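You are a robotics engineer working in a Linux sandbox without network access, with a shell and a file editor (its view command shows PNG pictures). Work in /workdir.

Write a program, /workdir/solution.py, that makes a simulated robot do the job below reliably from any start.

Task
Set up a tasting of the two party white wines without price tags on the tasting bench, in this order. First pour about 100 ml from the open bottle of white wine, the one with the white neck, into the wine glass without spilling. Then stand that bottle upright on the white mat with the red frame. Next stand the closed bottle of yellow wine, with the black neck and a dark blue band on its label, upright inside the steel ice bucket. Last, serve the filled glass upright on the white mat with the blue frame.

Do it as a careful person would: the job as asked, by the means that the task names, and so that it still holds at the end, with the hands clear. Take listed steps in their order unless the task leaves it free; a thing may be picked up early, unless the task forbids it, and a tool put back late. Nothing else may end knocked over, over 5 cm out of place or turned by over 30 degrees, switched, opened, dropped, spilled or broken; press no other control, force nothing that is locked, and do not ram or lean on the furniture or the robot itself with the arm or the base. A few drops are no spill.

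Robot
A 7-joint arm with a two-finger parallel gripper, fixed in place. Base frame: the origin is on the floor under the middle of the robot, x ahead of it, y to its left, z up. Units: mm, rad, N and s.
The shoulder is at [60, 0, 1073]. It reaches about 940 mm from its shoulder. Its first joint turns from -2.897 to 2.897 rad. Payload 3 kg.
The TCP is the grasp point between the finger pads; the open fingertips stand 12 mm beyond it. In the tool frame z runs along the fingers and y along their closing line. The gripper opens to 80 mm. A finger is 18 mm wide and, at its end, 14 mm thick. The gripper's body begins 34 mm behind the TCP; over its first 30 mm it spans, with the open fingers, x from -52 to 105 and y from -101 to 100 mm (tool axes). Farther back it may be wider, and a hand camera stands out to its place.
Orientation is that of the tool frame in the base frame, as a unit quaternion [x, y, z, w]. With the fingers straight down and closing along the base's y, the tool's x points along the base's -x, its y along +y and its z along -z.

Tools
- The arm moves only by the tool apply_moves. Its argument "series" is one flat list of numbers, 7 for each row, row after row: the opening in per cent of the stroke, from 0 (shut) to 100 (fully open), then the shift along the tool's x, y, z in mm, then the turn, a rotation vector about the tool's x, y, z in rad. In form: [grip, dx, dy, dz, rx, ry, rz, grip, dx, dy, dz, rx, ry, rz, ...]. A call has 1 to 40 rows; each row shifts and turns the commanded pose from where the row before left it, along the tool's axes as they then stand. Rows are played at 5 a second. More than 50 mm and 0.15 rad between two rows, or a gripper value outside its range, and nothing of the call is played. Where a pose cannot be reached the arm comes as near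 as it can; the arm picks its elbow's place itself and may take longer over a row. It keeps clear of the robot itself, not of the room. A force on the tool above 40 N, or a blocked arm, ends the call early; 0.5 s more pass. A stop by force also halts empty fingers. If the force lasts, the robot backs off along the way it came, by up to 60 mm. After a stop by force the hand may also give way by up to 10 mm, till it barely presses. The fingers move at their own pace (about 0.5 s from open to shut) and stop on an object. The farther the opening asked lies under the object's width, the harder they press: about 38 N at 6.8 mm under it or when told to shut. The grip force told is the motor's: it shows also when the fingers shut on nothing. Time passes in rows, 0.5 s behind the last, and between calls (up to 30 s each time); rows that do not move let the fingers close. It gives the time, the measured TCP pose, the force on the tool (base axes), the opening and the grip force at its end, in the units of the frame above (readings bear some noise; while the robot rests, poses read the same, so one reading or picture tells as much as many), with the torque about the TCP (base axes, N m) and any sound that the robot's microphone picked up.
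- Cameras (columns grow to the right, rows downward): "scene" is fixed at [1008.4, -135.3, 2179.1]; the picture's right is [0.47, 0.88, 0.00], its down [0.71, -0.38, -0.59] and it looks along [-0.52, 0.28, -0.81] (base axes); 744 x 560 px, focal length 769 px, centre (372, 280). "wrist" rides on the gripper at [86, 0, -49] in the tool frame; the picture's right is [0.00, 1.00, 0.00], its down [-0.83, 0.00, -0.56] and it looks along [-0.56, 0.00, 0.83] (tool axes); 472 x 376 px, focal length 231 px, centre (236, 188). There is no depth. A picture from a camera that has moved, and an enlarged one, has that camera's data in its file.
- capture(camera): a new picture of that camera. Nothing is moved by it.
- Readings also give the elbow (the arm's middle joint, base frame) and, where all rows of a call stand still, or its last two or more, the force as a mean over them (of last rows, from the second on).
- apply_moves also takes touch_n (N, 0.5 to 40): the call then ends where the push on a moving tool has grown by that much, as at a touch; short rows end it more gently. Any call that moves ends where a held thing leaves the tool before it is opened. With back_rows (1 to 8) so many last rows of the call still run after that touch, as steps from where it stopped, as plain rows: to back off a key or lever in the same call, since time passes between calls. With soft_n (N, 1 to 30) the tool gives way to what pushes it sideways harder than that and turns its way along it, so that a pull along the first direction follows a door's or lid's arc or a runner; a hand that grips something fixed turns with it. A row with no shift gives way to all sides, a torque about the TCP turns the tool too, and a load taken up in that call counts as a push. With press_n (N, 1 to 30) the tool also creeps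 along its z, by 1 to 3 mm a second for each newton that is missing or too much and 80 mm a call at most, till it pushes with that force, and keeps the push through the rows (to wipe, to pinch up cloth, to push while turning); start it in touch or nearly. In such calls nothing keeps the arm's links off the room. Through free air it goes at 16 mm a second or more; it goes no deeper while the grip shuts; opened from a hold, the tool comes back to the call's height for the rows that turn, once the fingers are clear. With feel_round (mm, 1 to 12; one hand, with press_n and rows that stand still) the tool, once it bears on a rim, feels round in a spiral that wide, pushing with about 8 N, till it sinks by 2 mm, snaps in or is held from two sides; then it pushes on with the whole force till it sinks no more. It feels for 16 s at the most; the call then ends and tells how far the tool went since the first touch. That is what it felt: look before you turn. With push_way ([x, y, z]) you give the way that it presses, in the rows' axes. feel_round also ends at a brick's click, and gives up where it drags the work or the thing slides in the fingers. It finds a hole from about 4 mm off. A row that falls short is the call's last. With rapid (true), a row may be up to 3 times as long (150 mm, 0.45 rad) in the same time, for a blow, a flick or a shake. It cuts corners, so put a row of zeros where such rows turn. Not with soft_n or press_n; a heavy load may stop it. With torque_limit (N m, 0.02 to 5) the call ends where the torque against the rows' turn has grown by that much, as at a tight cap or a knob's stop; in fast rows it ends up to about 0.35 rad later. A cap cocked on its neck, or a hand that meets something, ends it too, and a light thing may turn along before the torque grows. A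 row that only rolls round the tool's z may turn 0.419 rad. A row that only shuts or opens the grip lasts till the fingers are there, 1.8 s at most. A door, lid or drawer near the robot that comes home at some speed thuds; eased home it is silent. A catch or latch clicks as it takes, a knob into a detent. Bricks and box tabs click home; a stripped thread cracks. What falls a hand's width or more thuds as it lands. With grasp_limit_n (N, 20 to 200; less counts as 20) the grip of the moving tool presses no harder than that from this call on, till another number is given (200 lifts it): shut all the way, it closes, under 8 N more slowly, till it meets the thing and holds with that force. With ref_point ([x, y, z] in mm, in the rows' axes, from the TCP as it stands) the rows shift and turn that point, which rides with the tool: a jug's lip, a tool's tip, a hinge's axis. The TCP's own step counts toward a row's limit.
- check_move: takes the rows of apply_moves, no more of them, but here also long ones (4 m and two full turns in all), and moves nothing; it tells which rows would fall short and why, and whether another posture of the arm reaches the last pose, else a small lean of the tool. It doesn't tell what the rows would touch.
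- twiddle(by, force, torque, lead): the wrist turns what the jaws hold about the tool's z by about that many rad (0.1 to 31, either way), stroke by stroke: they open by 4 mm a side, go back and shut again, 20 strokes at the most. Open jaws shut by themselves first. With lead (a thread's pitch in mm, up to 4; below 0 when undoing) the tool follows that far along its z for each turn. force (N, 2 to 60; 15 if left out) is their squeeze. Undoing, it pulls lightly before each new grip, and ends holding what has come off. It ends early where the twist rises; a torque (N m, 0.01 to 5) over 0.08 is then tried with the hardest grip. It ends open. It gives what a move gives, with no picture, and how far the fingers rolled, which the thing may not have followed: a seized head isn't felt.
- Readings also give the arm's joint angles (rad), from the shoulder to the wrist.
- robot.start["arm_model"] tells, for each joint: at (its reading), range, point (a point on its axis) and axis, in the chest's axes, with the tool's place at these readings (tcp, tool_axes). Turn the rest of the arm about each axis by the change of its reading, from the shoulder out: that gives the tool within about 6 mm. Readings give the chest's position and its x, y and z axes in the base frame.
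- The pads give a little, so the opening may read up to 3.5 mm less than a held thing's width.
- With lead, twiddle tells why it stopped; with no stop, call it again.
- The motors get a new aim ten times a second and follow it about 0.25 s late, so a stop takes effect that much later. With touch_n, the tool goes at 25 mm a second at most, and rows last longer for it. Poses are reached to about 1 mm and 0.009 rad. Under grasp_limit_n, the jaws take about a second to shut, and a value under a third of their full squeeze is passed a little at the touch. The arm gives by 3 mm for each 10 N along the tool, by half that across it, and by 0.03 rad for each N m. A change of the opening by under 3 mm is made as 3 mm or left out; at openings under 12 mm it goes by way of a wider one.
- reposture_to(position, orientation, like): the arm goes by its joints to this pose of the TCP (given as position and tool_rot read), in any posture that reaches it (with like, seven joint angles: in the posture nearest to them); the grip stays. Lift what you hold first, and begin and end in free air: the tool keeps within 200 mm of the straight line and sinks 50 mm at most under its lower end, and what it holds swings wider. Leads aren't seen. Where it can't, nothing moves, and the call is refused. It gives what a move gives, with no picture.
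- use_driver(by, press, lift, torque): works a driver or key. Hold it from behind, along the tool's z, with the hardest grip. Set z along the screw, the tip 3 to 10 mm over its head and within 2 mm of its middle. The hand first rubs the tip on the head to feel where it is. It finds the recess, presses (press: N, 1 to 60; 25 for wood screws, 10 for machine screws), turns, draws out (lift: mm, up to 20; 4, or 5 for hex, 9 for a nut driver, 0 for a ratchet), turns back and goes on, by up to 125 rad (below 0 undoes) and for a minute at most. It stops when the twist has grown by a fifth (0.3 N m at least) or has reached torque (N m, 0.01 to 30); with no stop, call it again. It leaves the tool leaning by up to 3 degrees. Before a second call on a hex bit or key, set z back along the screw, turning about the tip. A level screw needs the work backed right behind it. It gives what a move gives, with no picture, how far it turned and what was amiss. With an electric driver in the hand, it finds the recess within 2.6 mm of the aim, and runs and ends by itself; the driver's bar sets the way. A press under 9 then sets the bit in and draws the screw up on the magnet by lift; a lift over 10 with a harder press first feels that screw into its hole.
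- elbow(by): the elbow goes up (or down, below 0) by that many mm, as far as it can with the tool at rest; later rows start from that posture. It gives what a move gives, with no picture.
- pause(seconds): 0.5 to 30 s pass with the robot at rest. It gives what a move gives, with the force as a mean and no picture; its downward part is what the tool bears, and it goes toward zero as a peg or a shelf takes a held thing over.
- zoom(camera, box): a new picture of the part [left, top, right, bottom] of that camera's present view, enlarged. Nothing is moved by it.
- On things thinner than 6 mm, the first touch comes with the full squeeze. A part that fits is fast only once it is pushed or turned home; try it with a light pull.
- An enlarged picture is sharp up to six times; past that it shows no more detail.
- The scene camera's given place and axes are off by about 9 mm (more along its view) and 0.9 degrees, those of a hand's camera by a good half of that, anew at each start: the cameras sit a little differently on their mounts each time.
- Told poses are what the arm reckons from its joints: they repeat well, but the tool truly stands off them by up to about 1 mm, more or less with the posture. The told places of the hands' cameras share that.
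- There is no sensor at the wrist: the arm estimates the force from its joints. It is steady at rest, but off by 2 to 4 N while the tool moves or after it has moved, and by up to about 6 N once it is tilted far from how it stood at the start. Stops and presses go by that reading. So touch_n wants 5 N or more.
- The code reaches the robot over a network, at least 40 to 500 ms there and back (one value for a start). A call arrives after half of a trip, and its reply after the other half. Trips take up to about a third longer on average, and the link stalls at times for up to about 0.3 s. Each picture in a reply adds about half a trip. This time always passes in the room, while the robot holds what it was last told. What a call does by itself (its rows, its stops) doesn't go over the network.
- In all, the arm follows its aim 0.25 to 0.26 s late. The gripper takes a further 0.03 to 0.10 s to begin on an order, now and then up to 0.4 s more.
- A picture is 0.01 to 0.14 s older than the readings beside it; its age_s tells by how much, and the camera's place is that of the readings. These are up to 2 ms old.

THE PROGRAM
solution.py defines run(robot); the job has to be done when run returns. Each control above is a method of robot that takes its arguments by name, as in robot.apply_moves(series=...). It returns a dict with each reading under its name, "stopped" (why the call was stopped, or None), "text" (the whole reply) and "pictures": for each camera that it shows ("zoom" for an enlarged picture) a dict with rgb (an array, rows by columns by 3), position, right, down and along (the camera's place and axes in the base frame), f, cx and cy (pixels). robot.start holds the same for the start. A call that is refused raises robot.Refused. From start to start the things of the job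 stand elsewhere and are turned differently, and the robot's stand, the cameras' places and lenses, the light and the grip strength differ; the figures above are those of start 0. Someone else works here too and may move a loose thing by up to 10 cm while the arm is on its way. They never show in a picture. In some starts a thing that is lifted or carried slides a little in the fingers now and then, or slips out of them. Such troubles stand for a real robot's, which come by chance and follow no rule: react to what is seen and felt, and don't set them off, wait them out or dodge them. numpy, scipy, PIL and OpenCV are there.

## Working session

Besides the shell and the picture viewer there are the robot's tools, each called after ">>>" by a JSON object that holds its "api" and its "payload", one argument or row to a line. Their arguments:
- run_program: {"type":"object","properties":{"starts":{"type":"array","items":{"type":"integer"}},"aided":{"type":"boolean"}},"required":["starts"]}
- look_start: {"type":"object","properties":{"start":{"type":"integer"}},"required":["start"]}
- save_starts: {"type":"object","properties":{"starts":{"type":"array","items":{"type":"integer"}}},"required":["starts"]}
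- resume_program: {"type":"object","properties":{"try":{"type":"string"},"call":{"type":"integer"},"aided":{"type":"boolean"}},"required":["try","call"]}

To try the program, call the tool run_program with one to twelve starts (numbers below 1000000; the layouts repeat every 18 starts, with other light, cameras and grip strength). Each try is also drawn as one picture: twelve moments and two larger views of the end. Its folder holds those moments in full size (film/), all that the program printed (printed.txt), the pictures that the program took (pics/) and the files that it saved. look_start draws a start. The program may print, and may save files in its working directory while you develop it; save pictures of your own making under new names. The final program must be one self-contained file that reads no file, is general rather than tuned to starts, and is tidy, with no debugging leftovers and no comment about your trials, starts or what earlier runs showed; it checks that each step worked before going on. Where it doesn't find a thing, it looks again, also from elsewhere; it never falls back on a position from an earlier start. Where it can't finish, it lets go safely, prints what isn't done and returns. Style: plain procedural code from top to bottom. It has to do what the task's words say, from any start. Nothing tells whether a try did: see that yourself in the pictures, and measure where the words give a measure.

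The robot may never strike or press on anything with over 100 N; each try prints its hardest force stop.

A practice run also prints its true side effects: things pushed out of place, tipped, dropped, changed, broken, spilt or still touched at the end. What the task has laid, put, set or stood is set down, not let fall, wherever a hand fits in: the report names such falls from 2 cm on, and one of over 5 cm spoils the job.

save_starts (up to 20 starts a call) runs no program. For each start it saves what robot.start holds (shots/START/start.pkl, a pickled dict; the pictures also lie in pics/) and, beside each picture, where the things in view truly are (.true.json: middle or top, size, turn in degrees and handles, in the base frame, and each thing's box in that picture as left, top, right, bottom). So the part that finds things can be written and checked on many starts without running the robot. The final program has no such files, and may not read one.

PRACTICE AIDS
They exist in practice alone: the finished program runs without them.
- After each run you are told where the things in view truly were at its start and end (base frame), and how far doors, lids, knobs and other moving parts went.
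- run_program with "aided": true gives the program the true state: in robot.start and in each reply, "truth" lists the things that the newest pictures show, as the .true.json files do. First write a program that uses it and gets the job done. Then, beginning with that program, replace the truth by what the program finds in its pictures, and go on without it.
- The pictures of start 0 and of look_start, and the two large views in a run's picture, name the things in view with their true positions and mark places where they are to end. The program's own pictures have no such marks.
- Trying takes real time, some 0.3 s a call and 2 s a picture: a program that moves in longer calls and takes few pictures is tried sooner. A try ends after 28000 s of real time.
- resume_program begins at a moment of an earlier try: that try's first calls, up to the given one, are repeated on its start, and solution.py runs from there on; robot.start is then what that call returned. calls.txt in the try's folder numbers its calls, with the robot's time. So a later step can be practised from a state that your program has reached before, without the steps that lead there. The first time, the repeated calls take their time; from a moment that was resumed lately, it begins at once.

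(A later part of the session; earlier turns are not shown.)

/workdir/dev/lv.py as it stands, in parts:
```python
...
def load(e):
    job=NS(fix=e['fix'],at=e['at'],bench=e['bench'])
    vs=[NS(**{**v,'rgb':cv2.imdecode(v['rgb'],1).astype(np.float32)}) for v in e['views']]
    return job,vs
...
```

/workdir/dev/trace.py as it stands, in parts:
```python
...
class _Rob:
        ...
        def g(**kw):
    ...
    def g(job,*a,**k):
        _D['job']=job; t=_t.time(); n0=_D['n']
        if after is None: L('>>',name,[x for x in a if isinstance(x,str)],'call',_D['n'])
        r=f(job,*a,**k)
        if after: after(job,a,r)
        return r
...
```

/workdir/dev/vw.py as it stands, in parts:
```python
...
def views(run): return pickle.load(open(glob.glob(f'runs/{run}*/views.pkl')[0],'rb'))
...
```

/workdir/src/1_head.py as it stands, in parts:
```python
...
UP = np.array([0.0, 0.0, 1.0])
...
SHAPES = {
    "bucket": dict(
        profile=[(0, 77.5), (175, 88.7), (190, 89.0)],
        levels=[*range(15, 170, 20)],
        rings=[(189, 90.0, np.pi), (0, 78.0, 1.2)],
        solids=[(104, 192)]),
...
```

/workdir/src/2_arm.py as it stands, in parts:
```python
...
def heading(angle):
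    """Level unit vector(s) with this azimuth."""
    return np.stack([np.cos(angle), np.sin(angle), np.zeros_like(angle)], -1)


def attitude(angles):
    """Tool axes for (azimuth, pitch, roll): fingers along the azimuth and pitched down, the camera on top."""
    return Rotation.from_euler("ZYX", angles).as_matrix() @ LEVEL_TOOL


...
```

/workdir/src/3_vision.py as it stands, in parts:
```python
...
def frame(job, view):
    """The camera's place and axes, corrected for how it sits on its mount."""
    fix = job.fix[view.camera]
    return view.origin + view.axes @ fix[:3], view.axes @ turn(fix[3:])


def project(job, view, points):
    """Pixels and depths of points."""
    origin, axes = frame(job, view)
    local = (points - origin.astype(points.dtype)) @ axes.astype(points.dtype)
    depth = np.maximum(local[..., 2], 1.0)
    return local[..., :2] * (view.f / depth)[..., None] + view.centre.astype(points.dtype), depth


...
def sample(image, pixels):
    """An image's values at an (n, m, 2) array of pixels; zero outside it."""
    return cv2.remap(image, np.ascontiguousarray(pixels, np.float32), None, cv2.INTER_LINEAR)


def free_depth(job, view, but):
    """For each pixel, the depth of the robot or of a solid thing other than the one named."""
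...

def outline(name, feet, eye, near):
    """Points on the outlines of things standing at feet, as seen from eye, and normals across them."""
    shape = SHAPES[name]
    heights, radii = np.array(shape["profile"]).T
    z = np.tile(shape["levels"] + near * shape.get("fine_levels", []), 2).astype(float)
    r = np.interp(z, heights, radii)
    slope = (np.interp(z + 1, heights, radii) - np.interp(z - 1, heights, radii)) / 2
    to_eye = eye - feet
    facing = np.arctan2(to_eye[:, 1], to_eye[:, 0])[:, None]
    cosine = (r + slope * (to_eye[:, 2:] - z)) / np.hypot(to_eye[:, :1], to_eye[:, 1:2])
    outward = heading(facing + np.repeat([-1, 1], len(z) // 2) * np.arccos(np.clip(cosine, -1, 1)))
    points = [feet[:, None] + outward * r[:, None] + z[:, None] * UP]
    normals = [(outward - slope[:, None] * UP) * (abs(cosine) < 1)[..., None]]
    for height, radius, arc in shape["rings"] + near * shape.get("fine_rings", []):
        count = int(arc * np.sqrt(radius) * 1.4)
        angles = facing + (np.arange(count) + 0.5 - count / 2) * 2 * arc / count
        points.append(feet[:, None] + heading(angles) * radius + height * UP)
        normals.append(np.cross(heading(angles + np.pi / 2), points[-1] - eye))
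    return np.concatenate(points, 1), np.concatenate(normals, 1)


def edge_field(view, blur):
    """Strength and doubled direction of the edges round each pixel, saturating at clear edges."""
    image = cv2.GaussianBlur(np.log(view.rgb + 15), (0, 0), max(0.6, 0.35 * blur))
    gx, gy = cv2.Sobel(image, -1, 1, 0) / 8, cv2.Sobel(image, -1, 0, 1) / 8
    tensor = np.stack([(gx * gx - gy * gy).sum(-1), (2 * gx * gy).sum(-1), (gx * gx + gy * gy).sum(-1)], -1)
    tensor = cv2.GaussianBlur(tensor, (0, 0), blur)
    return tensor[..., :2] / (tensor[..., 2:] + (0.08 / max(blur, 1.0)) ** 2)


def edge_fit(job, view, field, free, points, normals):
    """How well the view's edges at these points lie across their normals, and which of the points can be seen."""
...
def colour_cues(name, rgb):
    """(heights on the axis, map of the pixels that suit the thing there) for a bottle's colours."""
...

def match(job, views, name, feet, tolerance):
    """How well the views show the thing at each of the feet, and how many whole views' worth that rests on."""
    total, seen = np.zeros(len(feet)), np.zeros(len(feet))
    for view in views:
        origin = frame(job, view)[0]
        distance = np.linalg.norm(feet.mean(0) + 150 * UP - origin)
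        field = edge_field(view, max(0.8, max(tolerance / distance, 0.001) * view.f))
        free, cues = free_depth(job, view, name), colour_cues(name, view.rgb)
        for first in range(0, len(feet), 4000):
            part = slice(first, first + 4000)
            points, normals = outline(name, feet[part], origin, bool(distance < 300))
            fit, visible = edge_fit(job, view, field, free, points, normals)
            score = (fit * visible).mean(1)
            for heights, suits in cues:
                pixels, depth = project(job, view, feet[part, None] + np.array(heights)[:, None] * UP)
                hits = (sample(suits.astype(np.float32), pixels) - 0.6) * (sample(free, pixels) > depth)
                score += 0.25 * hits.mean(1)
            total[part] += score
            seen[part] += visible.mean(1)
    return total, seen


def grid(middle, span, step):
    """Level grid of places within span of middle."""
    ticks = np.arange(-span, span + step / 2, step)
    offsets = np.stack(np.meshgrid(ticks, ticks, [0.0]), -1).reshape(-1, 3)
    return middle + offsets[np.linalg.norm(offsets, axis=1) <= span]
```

View /workdir/pics/a.png

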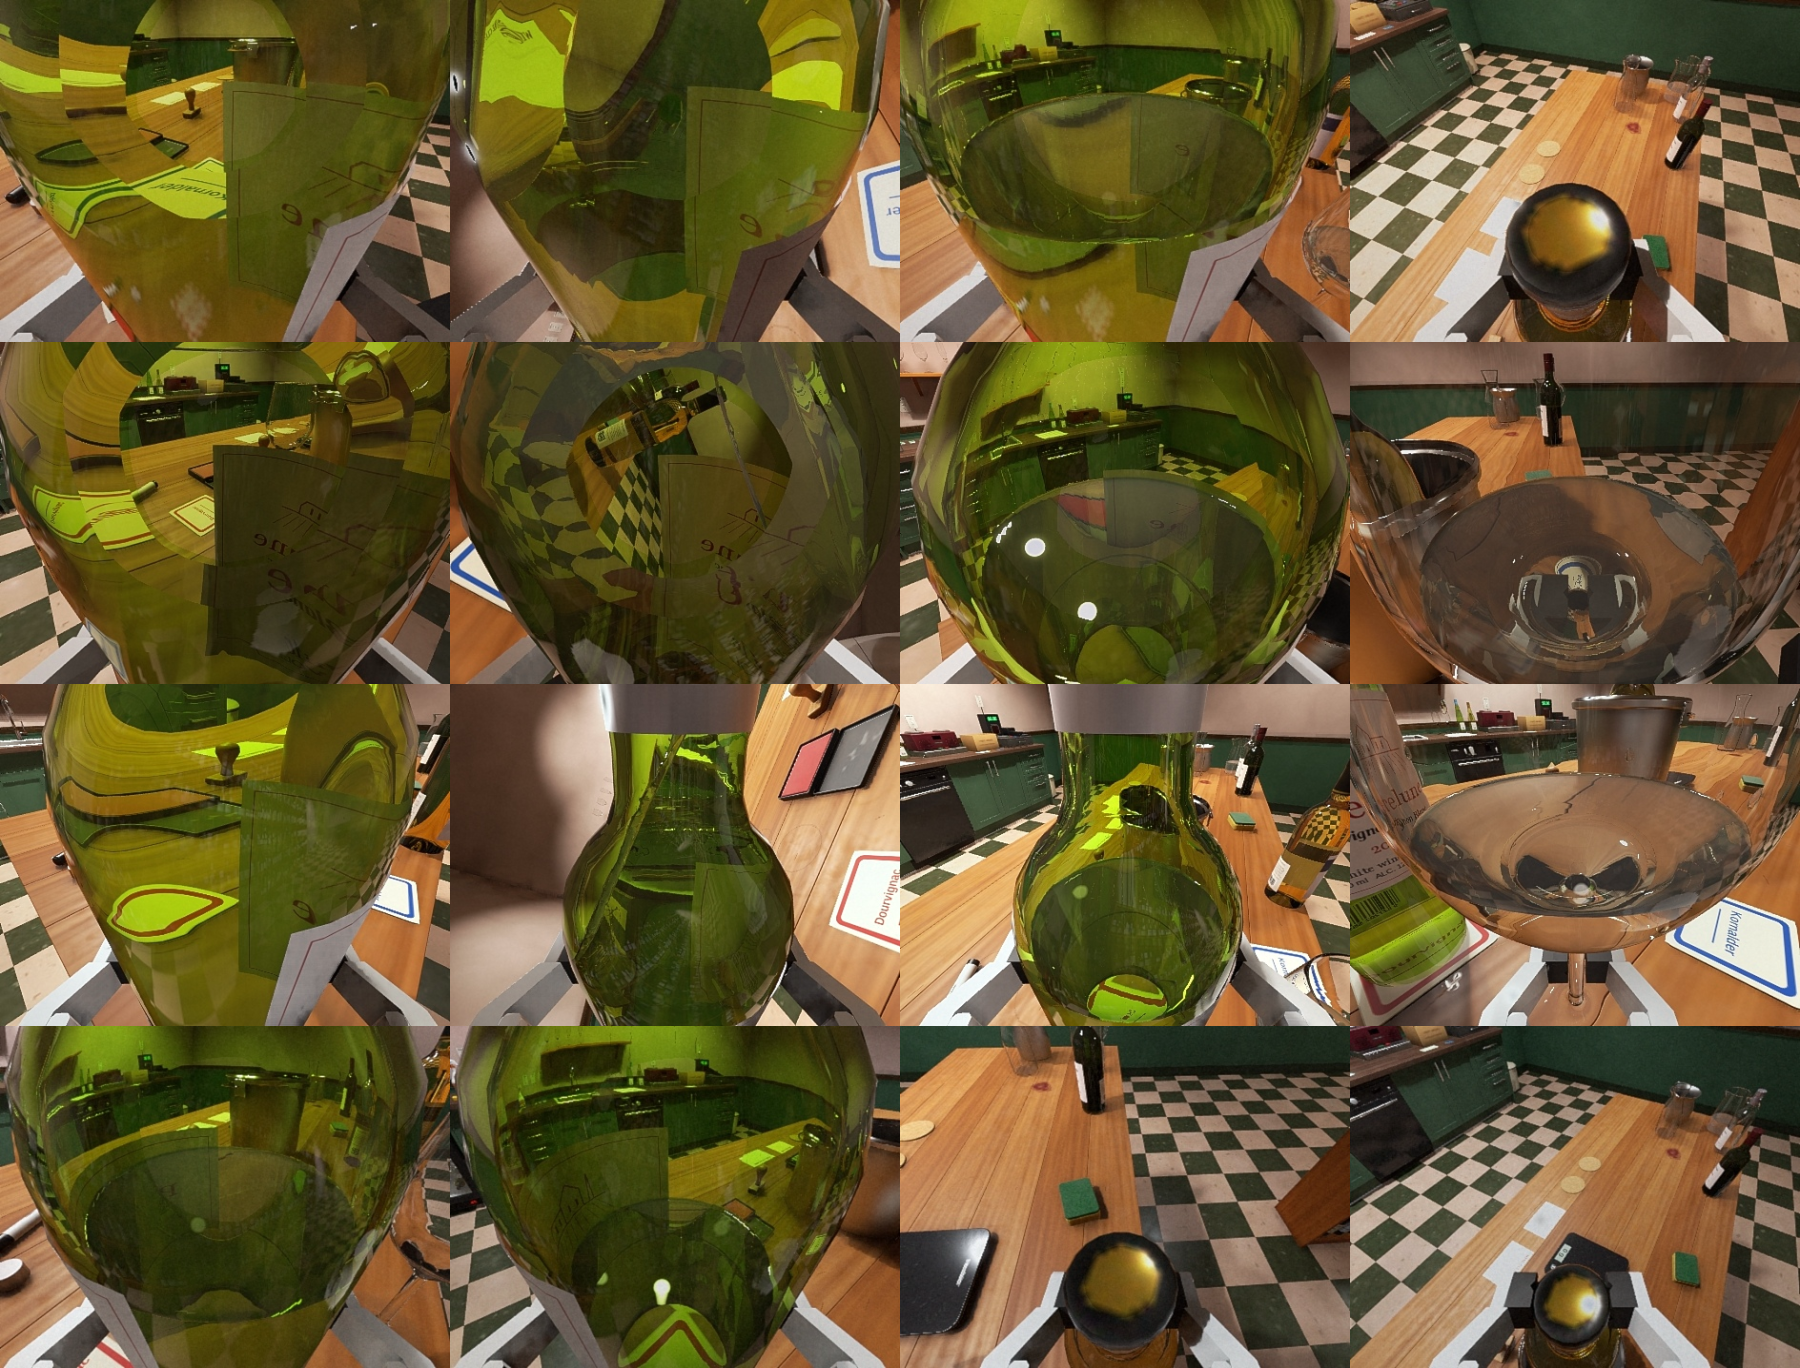

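```bash
cd /workdir; python - <<'E'
s=open('src/3_vision.py').read()
a=s.index('def outline('); b=s.index('def edge_field(')
s=s[:a]+'''def outline(name, eyes, near):
    """In a thing's own frame: points on its outline as seen from each of the eyes, and normals across it."""
    shape = SHAPES[name]
    heights, radii = np.array(shape["profile"]).T
    z = np.tile(shape["levels"] + near * shape.get("fine_levels", []), 2).astype(float)
    r = np.interp(z, heights, radii)
    slope = (np.interp(z + 1, heights, radii) - np.interp(z - 1, heights, radii)) / 2
    facing = np.arctan2(eyes[:, 1:2], eyes[:, :1])
    cosine = (r + slope * (eyes[:, 2:] - z)) / np.hypot(eyes[:, :1], eyes[:, 1:2])
    outward = heading(facing + np.repeat([-1, 1], len(z) // 2) * np.arccos(np.clip(cosine, -1, 1)))
    points = [outward * r[:, None] + z[:, None] * UP]
    normals = [(outward - slope[:, None] * UP) * (abs(cosine) < 1)[..., None]]
    for height, radius, arc in shape["rings"] + near * shape.get("fine_rings", []):
        count = int(arc * np.sqrt(radius) * 1.4)
        angles = facing + (np.arange(count) + 0.5 - count / 2) * 2 * arc / count
        points.append(heading(angles) * radius + height * UP)
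        normals.append(np.cross(heading(angles + np.pi / 2), points[-1] - eyes[:, None]))
    return np.concatenate(points, 1), np.concatenate(normals, 1)


'''+s[b:]
a=s.index('def match('); b=s.index('def grid(')
s=s[:a]+'''def match(job, views, name, feet, tolerance, stances=np.eye(3)):
    """How well the views show the thing at each of the feet, and how many whole views' worth that rests on.

    The rows of a stance are the thing's own axes.
    """
    total, seen = np.zeros(len(feet)), np.zeros(len(feet))
    stances = np.broadcast_to(stances, (len(feet), 3, 3))
    for view in views:
        origin = frame(job, view)[0]
        distance = np.linalg.norm((feet + 150 * stances[:, 2]).mean(0) - origin)
        field = edge_field(view, max(0.8, max(tolerance / distance, 0.001) * view.f))
        free, cues = free_depth(job, view, name), colour_cues(name, view.rgb)
        for first in range(0, len(feet), 4000):
            part = slice(first, first + 4000)
            foot, stance = feet[part, None], stances[part]
            points, normals = outline(name, ((origin - foot) * stance).sum(-1), bool(distance < 300))
            fit, visible = edge_fit(job, view, field, free, foot + points @ stance, normals @ stance)
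            score = (fit * visible).mean(1)
            for heights, suits in cues:
                pixels, depth = project(job, view, foot + np.array(heights)[:, None] * stance[:, 2:])
                hits = (sample(suits.astype(np.float32), pixels) - 0.6) * (sample(free, pixels) > depth)
                score += 0.25 * hits.mean(1)
            total[part] += score
            seen[part] += visible.mean(1)
    return total, seen


'''+s[b:]
open('src/3_vision.py','w').write(s)
E
cat > dev/h1.py <<'E'
import sys,time; sys.path.insert(0,'dev'); from lv import *
np.set_printoptions(precision=1,suppress=True,linewidth=200)
def fit_load(job,views,load,place,axes):
    best=np.zeros(4); g=load.grasp
    for spans,steps,tol in (((26,8,0,8),(2,2,1,2),1.2),((2,1.5,1.5,2),(.7,.5,.75,.5),.4)):
        ticks=[np.arange(-a,a+b/2,b) for a,b in zip(spans,steps)]
        tries=best+np.stack(np.meshgrid(*ticks),-1).reshape(-1,4)+(tol>1)*np.array([22,0,0,0])
        slide,depth,side,lean=tries.T
        own=attitude(np.column_stack([0*lean,g.pitch+np.radians(lean),0*lean]))   # tool axes in thing frame (columns)
        foot=np.column_stack([0*side,side,g.depth+depth])-(g.height+slide)[:,None]*own[:,2]
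        total,seen=match(job,views,load.name,place+foot@axes.T,tol,own@axes.T)
        sc=total/np.maximum(seen,.25*len(views)); best=tries[sc.argmax()]
    i=sc.argmax()
    return best,foot[i],own[i,2],sc[i],seen[i]
for d in sorted(glob.glob(f'runs/{sys.argv[1]}_start*')):
    V=views(d[5:])
    for k,e in enumerate(V):
        if e['name']!='held' or e['load']['name']!=sys.argv[2] or e['load']['grasp'].height>200 and sys.argv[2][0]=='o': continue
        nxt=V[k+1] if k+1<len(V) and V[k+1]['reach']==40 else None
        if nxt is None and abs(e['reading']['tool_rot'][0])>2: continue
        job,vs=load(e); l=NS(**e['load']); place=np.array(e['reading']['position']); axes=Rotation.from_quat(e['reading']['tool_rot']).as_matrix()
        if nxt is None and axes[2,0]>.9 and k and V[k-1]['name']!='held': continue
        c,tilt,_=e['truth'][l.name]; tr=axes.T@(c-place); mid={'o':146.5,'c':148,'g':102.5}[l.name[0]]
        out=f"{d[14:]} {e['n']} t{tilt} tr {tr[0]:.0f}"
        for vv in [vs]+([load(nxt)[1]+vs] if nxt and nxt['views'] else []):
            b,foot,ax,sc,seen=fit_load(job,vv,l,place,axes); out+=f' | {b[0]:.1f} l{b[3]:.1f} e{(foot+mid*ax-tr)[[0,2]]} {sc:.2f}/{seen:.1f}'
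        print(out)
E
time python dev/h1.py 018 'open bottle'
```

```text
39 59 t0 tr 30 | 8.1 l6.5 e[-7.1  6.8] 0.42/0.2
39 67 t0 tr 27 | 3.4 l-5.5 e[0.9 0.4] 0.70/0.1 | 0.8 l0.0 e[3.6 0.7] 0.77/1.1
39 70 t66 tr 26 | 9.4 l0.0 e[-3.9  0.5] 0.87/0.2
39 146 t0 tr 26 | 8.8 l2.5 e[-3.7  2.4] 0.73/0.2 | 2.7 l-0.5 e[ 2.4 -1.8] 0.78/1.0
40 60 t1 tr 31 | 2.8 l-1.0 e[-2.5  0.8] 1.10/0.2
40 70 t1 tr 31 | -3.9 l-2.5 e[4.7 3.8] 1.00/0.2 | -3.2 l-0.5 e[4.  4.5] 0.84/1.2
40 73 t66 tr 31 | 11.4 l5.5 e[-11.3   3.2] 1.00/0.3
40 149 t1 tr 31 | 2.0 l0.0 e[-1.6 -0.1] 1.15/0.2 | 0.2 l-0.5 e[0.2 0.2] 0.86/1.2
42 59 t0 tr 32 | -0.6 l0.0 e[0.5 5.3] 0.55/0.2
42 69 t0 tr 31 | -0.5 l0.0 e[0.7 4.6] 0.55/0.2 | 0.8 l0.5 e[-0.6 -1.2] 0.88/1.2
42 72 t66 tr 31 | -1.2 l0.0 e[1.6 4.6] 0.54/0.2
42 164 t0 tr 32 | -1.3 l1.0 e[1.2 5.6] 0.58/0.3 | -3.3 l0.0 e[3.2 2.7] 0.86/1.2
44 61 t0 tr 31 | 9.4 l1.0 e[-8.5  1.1] 0.65/0.2
44 70 t0 tr 25 | 46.7 l8.5 e[-40.1   1.7] 0.67/0.2 | 7.5 l1.0 e[-1.1 -0.5] 0.85/1.1
44 73 t66 tr 26 | 8.2 l-0.5 e[-2.4  7.9] 0.70/0.2
44 145 t0 tr 26 | 5.4 l-0.5 e[0.3 2.9] 0.74/0.2 | 11.4 l0.5 e[-5.7 -7. ] 0.92/1.0
45 62 t0 tr 31 | 4.1 l2.0 e[-4.1  3. ] 0.99/0.2
45 72 t0 tr 31 | 6.7 l-1.0 e[-6.6 -0.6] 1.03/0.2 | 0.1 l1.0 e[-0.  -1.6] 0.73/1.1
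45 75 t66 tr 32 | 6.8 l2.5 e[-7.3 -0.4] 0.96/0.2
45 162 t0 tr 32 | 7.5 l4.0 e[-7.9 -0.1] 1.01/0.2 | -1.2 l1.0 e[ 0.9 -2. ] 0.77/1.1
46 60 t0 tr 32 | -1.3 l0.0 e[ 1.2 -0.1] 0.62/0.1
46 68 t0 tr 31 | 8.1 l0.5 e[-7.6  0. ] 0.48/0.1 | -2.6 l-0.5 e[ 3.1 -1.5] 0.90/1.1
46 71 t66 tr 31 | 8.7 l-6.0 e[-8.5  0.8] 0.48/0.1
46 137 t0 tr 31 | 10.7 l2.0 e[-10.2   0.7] 0.77/0.1 | -3.2 l-0.5 e[ 3.7 -0.3] 0.86/1.1
47 61 t0 tr 31 | 4.8 l0.5 e[-4.3  1.8] 0.91/0.2
47 70 t1 tr 31 | 3.5 l4.5 e[-3.4  6.1] 0.85/0.2 | -2.0 l0.0 e[2.2 2.8] 0.97/1.1
47 73 t66 tr 31 | 6.8 l-0.5 e[-6.   3.7] 0.88/0.2
47 153 t0 tr 31 | -0.6 l4.0 e[0.7 6. ] 0.89/0.2 | -1.3 l0.0 e[1.5 1.8] 0.99/1.1
48 62 t0 tr 31 | -0.5 l-2.0 e[ 0.6 -0.6] 0.43/0.2
48 73 t0 tr 32 | 8.0 l-0.5 e[-8.4 -1.3] 0.44/0.2 | 5.4 l1.0 e[-5.8 -2.4] 0.80/1.2
48 76 t66 tr 32 | 1.4 l-8.5 e[-2.2 -0.3] 0.45/0.2
48 145 t0 tr 32 | -1.3 l-2.0 e[ 0.9 -0.4] 0.43/0.2 | 2.0 l1.0 e[-2.4 -0. ] 0.83/1.2
49 62 t1 tr 31 | 38.8 l6.5 e[-38.3   3.8] 0.73/0.2
49 69 t1 tr 30 | 38.8 l7.0 e[-37.6   4.4] 0.65/0.2 | 0.2 l-1.5 e[ 0.9 -1.2] 0.94/0.8
49 72 t66 tr 28 | 14.8 l-1.5 e[-10.9   0.1] 0.63/0.1
49 142 t0 tr 22 | 11.4 l5.5 e[-2.1  6.2] 0.73/0.2 | 12.2 l6.5 e[-2.9  3.9] 0.58/0.7
50 58 t0 tr 31 | 8.1 l3.0 e[-7.9  1.2] 0.90/0.2
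50 66 t0 tr 33 | 0.1 l-1.5 e[-1.7  1.1] 0.98/0.2 | -1.9 l0.0 e[ 0.3 -0.2] 0.90/1.1
50 69 t66 tr 31 | -0.5 l-4.0 e[0.5 6.2] 0.91/0.2
50 165 t0 tr 31 | 2.0 l5.5 e[-2.   5.3] 1.00/0.2 | -1.2 l0.5 e[ 1.4 -0.7] 0.90/1.2
51 62 t0 tr 32 | 1.4 l5.0 e[-1.6  4.1] 0.92/0.2
51 73 t0 tr -8 | 38.8 l-4.0 e[ 0.4 -0. ] 0.97/0.3 | 38.0 l0.0 e[1.2 2.5] 0.89/1.3
51 76 t65 tr -7 | 38.8 l-6.0 e[ 0.  -2.2] 1.07/0.3
51 146 t0 tr -8 | 38.8 l-6.0 e[ 0.4 -2.3] 1.02/0.3 | 37.4 l0.0 e[ 1.8 -0.5] 0.93/1.2
53 56 t1 tr 31 | 10.8 l3.0 e[-10.7   1.6] 0.68/0.1
53 64 t0 tr 31 | 10.8 l2.5 e[-10.4   3.1] 0.65/0.1 | -2.5 l0.5 e[2.9 1.2] 0.89/1.0
53 67 t66 tr 31 | -1.3 l-3.5 e[ 1.3 12.3] 0.80/0.2
53 139 t0 tr 31 | 3.4 l7.0 e[-3.5  7. ] 0.75/0.2 | -1.8 l1.0 e[ 1.9 -0.2] 0.96/1.1
real	0m10.261s
user	0m9.745s
sys	0m1.013s
```

```bash
cd /workdir; cat > dev/h1.py <<'E'
import sys,time; sys.path.insert(0,'dev'); from lv import *
np.set_printoptions(precision=1,suppress=True,linewidth=200)
def fit_load(job,views,load,place,axes):
    best=np.array([22.,0,0,0]); g=load.grasp
    for spans,steps,tol in (((26,3,0,8),(2,3,1,1),1.5),((2,1.5,1.5,1),(1,1.5,1.5,.25),.6)):
        ticks=[np.arange(-a,a+b/2,b) for a,b in zip(spans,steps)]
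        tries=best+np.stack(np.meshgrid(*ticks),-1).reshape(-1,4)
        slide,depth,side,lean=tries.T
        own=attitude(np.column_stack([0*lean,g.pitch+np.radians(lean),0*lean]))   # tool axes in thing frame (columns)
        foot=np.column_stack([0*side,side,g.depth+depth])-(g.height+slide)[:,None]*own[:,2]
        total,seen=match(job,views,load.name,place+foot@axes.T,tol,own@axes.T)
        sc=total/np.maximum(seen,.5)-.004*depth**2; best=tries[sc.argmax()]
    i=sc.argmax()
    return best,foot[i],own[i,2],sc[i],seen[i]
for d in sorted(glob.glob(f'runs/01[78]_start*')):
    V=views(d[5:]); out=d[14:]
    for k,e in enumerate(V):
        if e['reach']!=40: continue
        l=NS(**e['load'])
        if not e['views']: out+=f' | {l.name[0]} none'; continue
        job,vs=load(e); place=np.array(e['reading']['position']); axes=Rotation.from_quat(e['reading']['tool_rot']).as_matrix()
        c,tilt,_=e['truth'][l.name]; tr=axes.T@(c-place); mid={'o':146.5,'c':148,'g':102.5}[l.name[0]]
        b,foot,ax,sc,seen=fit_load(job,vs,l,place,axes); er=foot+mid*ax-tr; out+=f' | {l.name[0]} {b[0]:.0f} l{b[3]:.1f}/{tilt} e{er[0]:.0f},{er[2]:.0f} {sc:.2f}/{seen:.1f}'
    print(out)
E
time python dev/h1.py
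```

```text
36 | o 3 l0.8/1 e-2,-0 0.76/1.0 | o 2 l1.0/0 e-1,-1 0.89/1.0 | c 50 l-0.5/0 e-48,12 0.32/0.3 | g 1 l-0.8/0 e-1,-1 0.86/1.0 | g 3 l-2.0/0 e-3,1 0.88/0.9
38 | o 1 l-1.8/1 e-1,-0 0.80/0.7 | o -2 l0.8/0 e3,-0 0.64/0.7 | o 0 l0.2/0 e0,-0 0.75/0.8 | c 2 l-0.2/0 e-3,2 0.41/0.3 | g 4 l0.0/0 e-1,2 0.89/0.8
41 | o 4 l-3.2/3 e-0,3 0.93/1.0 | o 15 l-4.8/5 e-2,-2 0.95/1.0 | c 35 l-2.8/0 e-4,-5 0.86/0.9 | g -2 l-1.2/0 e2,3 0.88/1.0
43 | o 0 l-0.5/0 e1,-2 0.79/1.0 | o -1 l-0.2/0 e1,-1 0.80/0.9 | c 3 l-0.5/0 e1,-1 0.79/0.9 | g 0 l0.5/0 e-0,0 0.84/1.0
39 | o 3 l0.5/0 e1,-1 0.73/1.0 | o 2 l0.0/0 e3,-1 0.72/1.0 | c -3 l-3.2/0 e1,-7 0.55/0.9 | g -2 l-0.2/1 e2,1 0.82/1.0
40 | o 0 l0.0/1 e1,2 0.81/1.0 | o -1 l-0.5/1 e1,1 0.77/1.0 | c 0 l1.0/0 e-0,1 0.90/0.9 | g -5 l-1.8/0 e5,2 0.88/1.0
42 | o 0 l0.5/0 e0,-0 0.96/1.0 | o 0 l0.5/0 e-0,0 0.94/1.0 | c 7 l0.0/1 e0,0 0.97/0.9 | g 2 l0.8/0 e-3,0 0.92/1.0
44 | o 10 l0.8/0 e-4,-2 0.86/1.0 | o 8 l0.0/0 e-2,-4 0.87/1.0 | o -2 l0.2/0 e2,-2 0.82/0.9 | c -1 l0.5/0 e1,0 0.90/0.9 | g -1 l-1.8/0 e0,-1 0.93/1.0
45 | o 0 l1.0/0 e0,-2 0.67/1.0 | o 0 l1.0/0 e-0,-2 0.71/1.0 | c -1 l-0.2/0 e1,-1 0.71/0.9 | g 1 l0.0/0 e-1,-1 0.83/1.0
46 | o -3 l-0.2/0 e4,-1 0.90/1.0 | o -2 l-0.5/0 e2,-1 0.81/1.0 | c 2 l0.2/1 e-1,-1 0.80/0.9 | g -3 l-1.0/0 e3,1 0.86/1.0
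47 | o -1 l0.0/1 e1,1 0.91/1.0 | o 0 l0.2/0 e0,1 0.95/1.0 | c 33 l1.2/1 e0,1 0.79/0.9 | g 2 l0.8/0 e-3,-0 0.89/1.0
48 | o 4 l1.8/0 e-4,-1 0.93/1.0 | o 3 l1.0/0 e-3,-1 0.96/1.0 | c -1 l0.2/0 e1,3 0.92/0.9 | g 1 l-0.8/0 e-1,1 0.89/1.0
49 | o 1 l-1.0/1 e0,1 0.85/0.7 | o 8 l1.2/0 e1,1 0.41/0.6 | c 13 l4.5/0 e-7,11 0.98/0.5 | g 23 l-1.2/0 e-2,0 0.81/1.0
50 | o -4 l-0.8/0 e2,-0 0.86/1.0 | o 0 l0.8/0 e0,-2 0.85/1.0 | o -2 l0.2/0 e3,0 0.79/0.9 | c -2 l0.0/0 e2,-4 0.88/0.9 | g 7 l3.0/0 e-7,-1 0.89/1.0
51 | o 42 l0.0/0 e-3,-0 0.90/1.0 | o 38 l-0.5/0 e1,-1 0.93/0.9 | c -6 l0.2/0 e6,-2 0.89/0.8 | g -3 l-0.2/0 e4,-1 0.89/1.0
53 | o -2 l0.2/0 e2,1 0.88/1.0 | o -3 l0.8/0 e3,2 0.94/1.0 | o 1 l0.0/1 e1,3 0.76/0.6 | c -2 l0.2/0 e3,-2 0.95/0.9 | g 1 l0.5/0 e-1,0 0.87/1.0
real	0m8.517s
user	0m8.076s
sys	0m0.684s
```

```bash
cd /workdir; sed -e 's/ T \[[^]]*\]//' -e 's/ q \[[^]]*\]//' runs/018_start49/trace.txt | awk '/^# 20[89]|^# 21|^# 22/' | cut -c1-110; cat runs/01[78]_start*/trace.txt | awk '/judge/{ for(i=1;i<=NF;i++) if($i=="call"){s=$(i+3); if (s!="None" && s+0<0.55 && s ~ /^-?[0-9]/) print}}' | cut -c1-100; cat runs/01[78]_start*/trace.txt | grep -E "^#.*\[['\"]" | sed 's/.*q \[[^]]*\] //; s/[0-9.]\+/N/g' | cut -c1-160 | sort | uniq -c; grep -h "choose" runs/018_start*/trace.txt | awk '{for(i=1;i<=NF;i++) if($i=="total" && $(i+1)>5) print}'
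```

```text
# 208 apply 12 t 235.9 [421.9, 490.3, 997.2] F [-3.0, 0.7, 1.4] w 47.5 0.0 
# 209 apply 3 t 237.3 [421.9, 490.2, 997.4] F [-2.9, 0.47, 1.42] w 7.3 23.3 
# 211 apply 6 t 239.3 [422.4, 490.6, 1011.2] F [-3.3, 1.3, -2.0] w 7.3 22.5 
# 213 apply 6 t 241.4 [422.5, 490.1, 1097.9] F [-3.4, 1.3, -1.6] w 7.3 23.0 
# 214 apply 26 t 247.2 [373.9, 284.2, 1097.1] F [-7.1, 0.0, -2.5] w 7.3 23.3 
# 217 apply 3 t 248.8 [374.6, 283.5, 1049.6] F [-8.1, 0.1, -2.3] w 7.3 23.6 
# 218 pause 0 t 250.4 [374.7, 283.5, 1049.8] F [-8.18, 0.08, -2.38] w 7.3 23.0 q  
# 219 apply 35 t 256.4 [374.4, 283.4, 1019.4] F [-7.7, -0.2, 2.1] w 7.3 22.9 ["stopped in row 27: the force on
# 220 apply 6 t 259.0 [374.5, 283.4, 1019.5] F [-7.46, -0.08, 1.97] w 48.2 0.0 
# 221 apply 10 t 261.6 [318.0, 347.2, 1019.4] F [-7.3, -0.8, 1.2] w 48.2 0.0 
# 222 apply 13 t 264.8 [317.5, 347.2, 1330.6] F [-6.9, -0.9, 1.1] w 48.2 0.1 
# 223 apply 12 t 267.8 [400.1, 458.2, 1439.6] F [-4.5, 1.1, 0.8] w 48.2 0.1 
# 224 repos 0 t 269.7 [429.4, 270.6, 1396.9] F [-3.0, 1.5, 0.8] w 48.2 0.0 
# 225 repos 0 t 271.6 [307.7, 218.4, 1390.3] F [-0.1, 0.9, 1.0] w 48.2 0.1 
   judge closed bottle call 51 sw 0.49 [565.4   1.8 930.1] err [-0.6  2.8]
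   judge glass call 174 s 0.52 [259.1 343.1 930.1] err [2.1 4.1]
   judge red mat call 176 sw 0.50 [272.1 682.8 930. ] err [-1.9  0.8]
   judge open bottle call 23 sw 0.53 [216.1 532.2 929.9] err [0.1 0.2]
   judge open bottle call 52 sw 0.49 [216.5 532.6 929.9] err [0.5 0.6]
   judge open bottle call 174 sw 0.52 [407.3 667.2 931.4] err [-0.7  3.2]
   judge bucket call 161 s 0.54 [641.8 396.6 930. ] err [ 2.8 -0.4]
   judge bucket call 174 s 0.54 [641.8 397.2 930. ] err [2.8 0.2]
   judge bucket call 50 sw 0.52 [591.2 377.5 930. ] err [ 3.2 -0.5]
   judge bucket call 47 sw 0.49 [610.3 430.3 929.9] err [0.3 4.3]
   judge bucket call 50 sw 0.51 [628.4 391.7 930. ] err [-1.6  1.7]
     53 ["stopped in row N: the force on the tool changed by as much as was asked; the commanded pose now lies on the row's line, as far along as the tool got"]
   choose ('open bottle', 'red mat', True) total 7.8 rel -98 spot None
   choose ('open bottle', 'red mat', True) total 5.5 rel -53 spot None
   choose ('open bottle', 'red mat', True) total 8.9 rel -68 spot None
```

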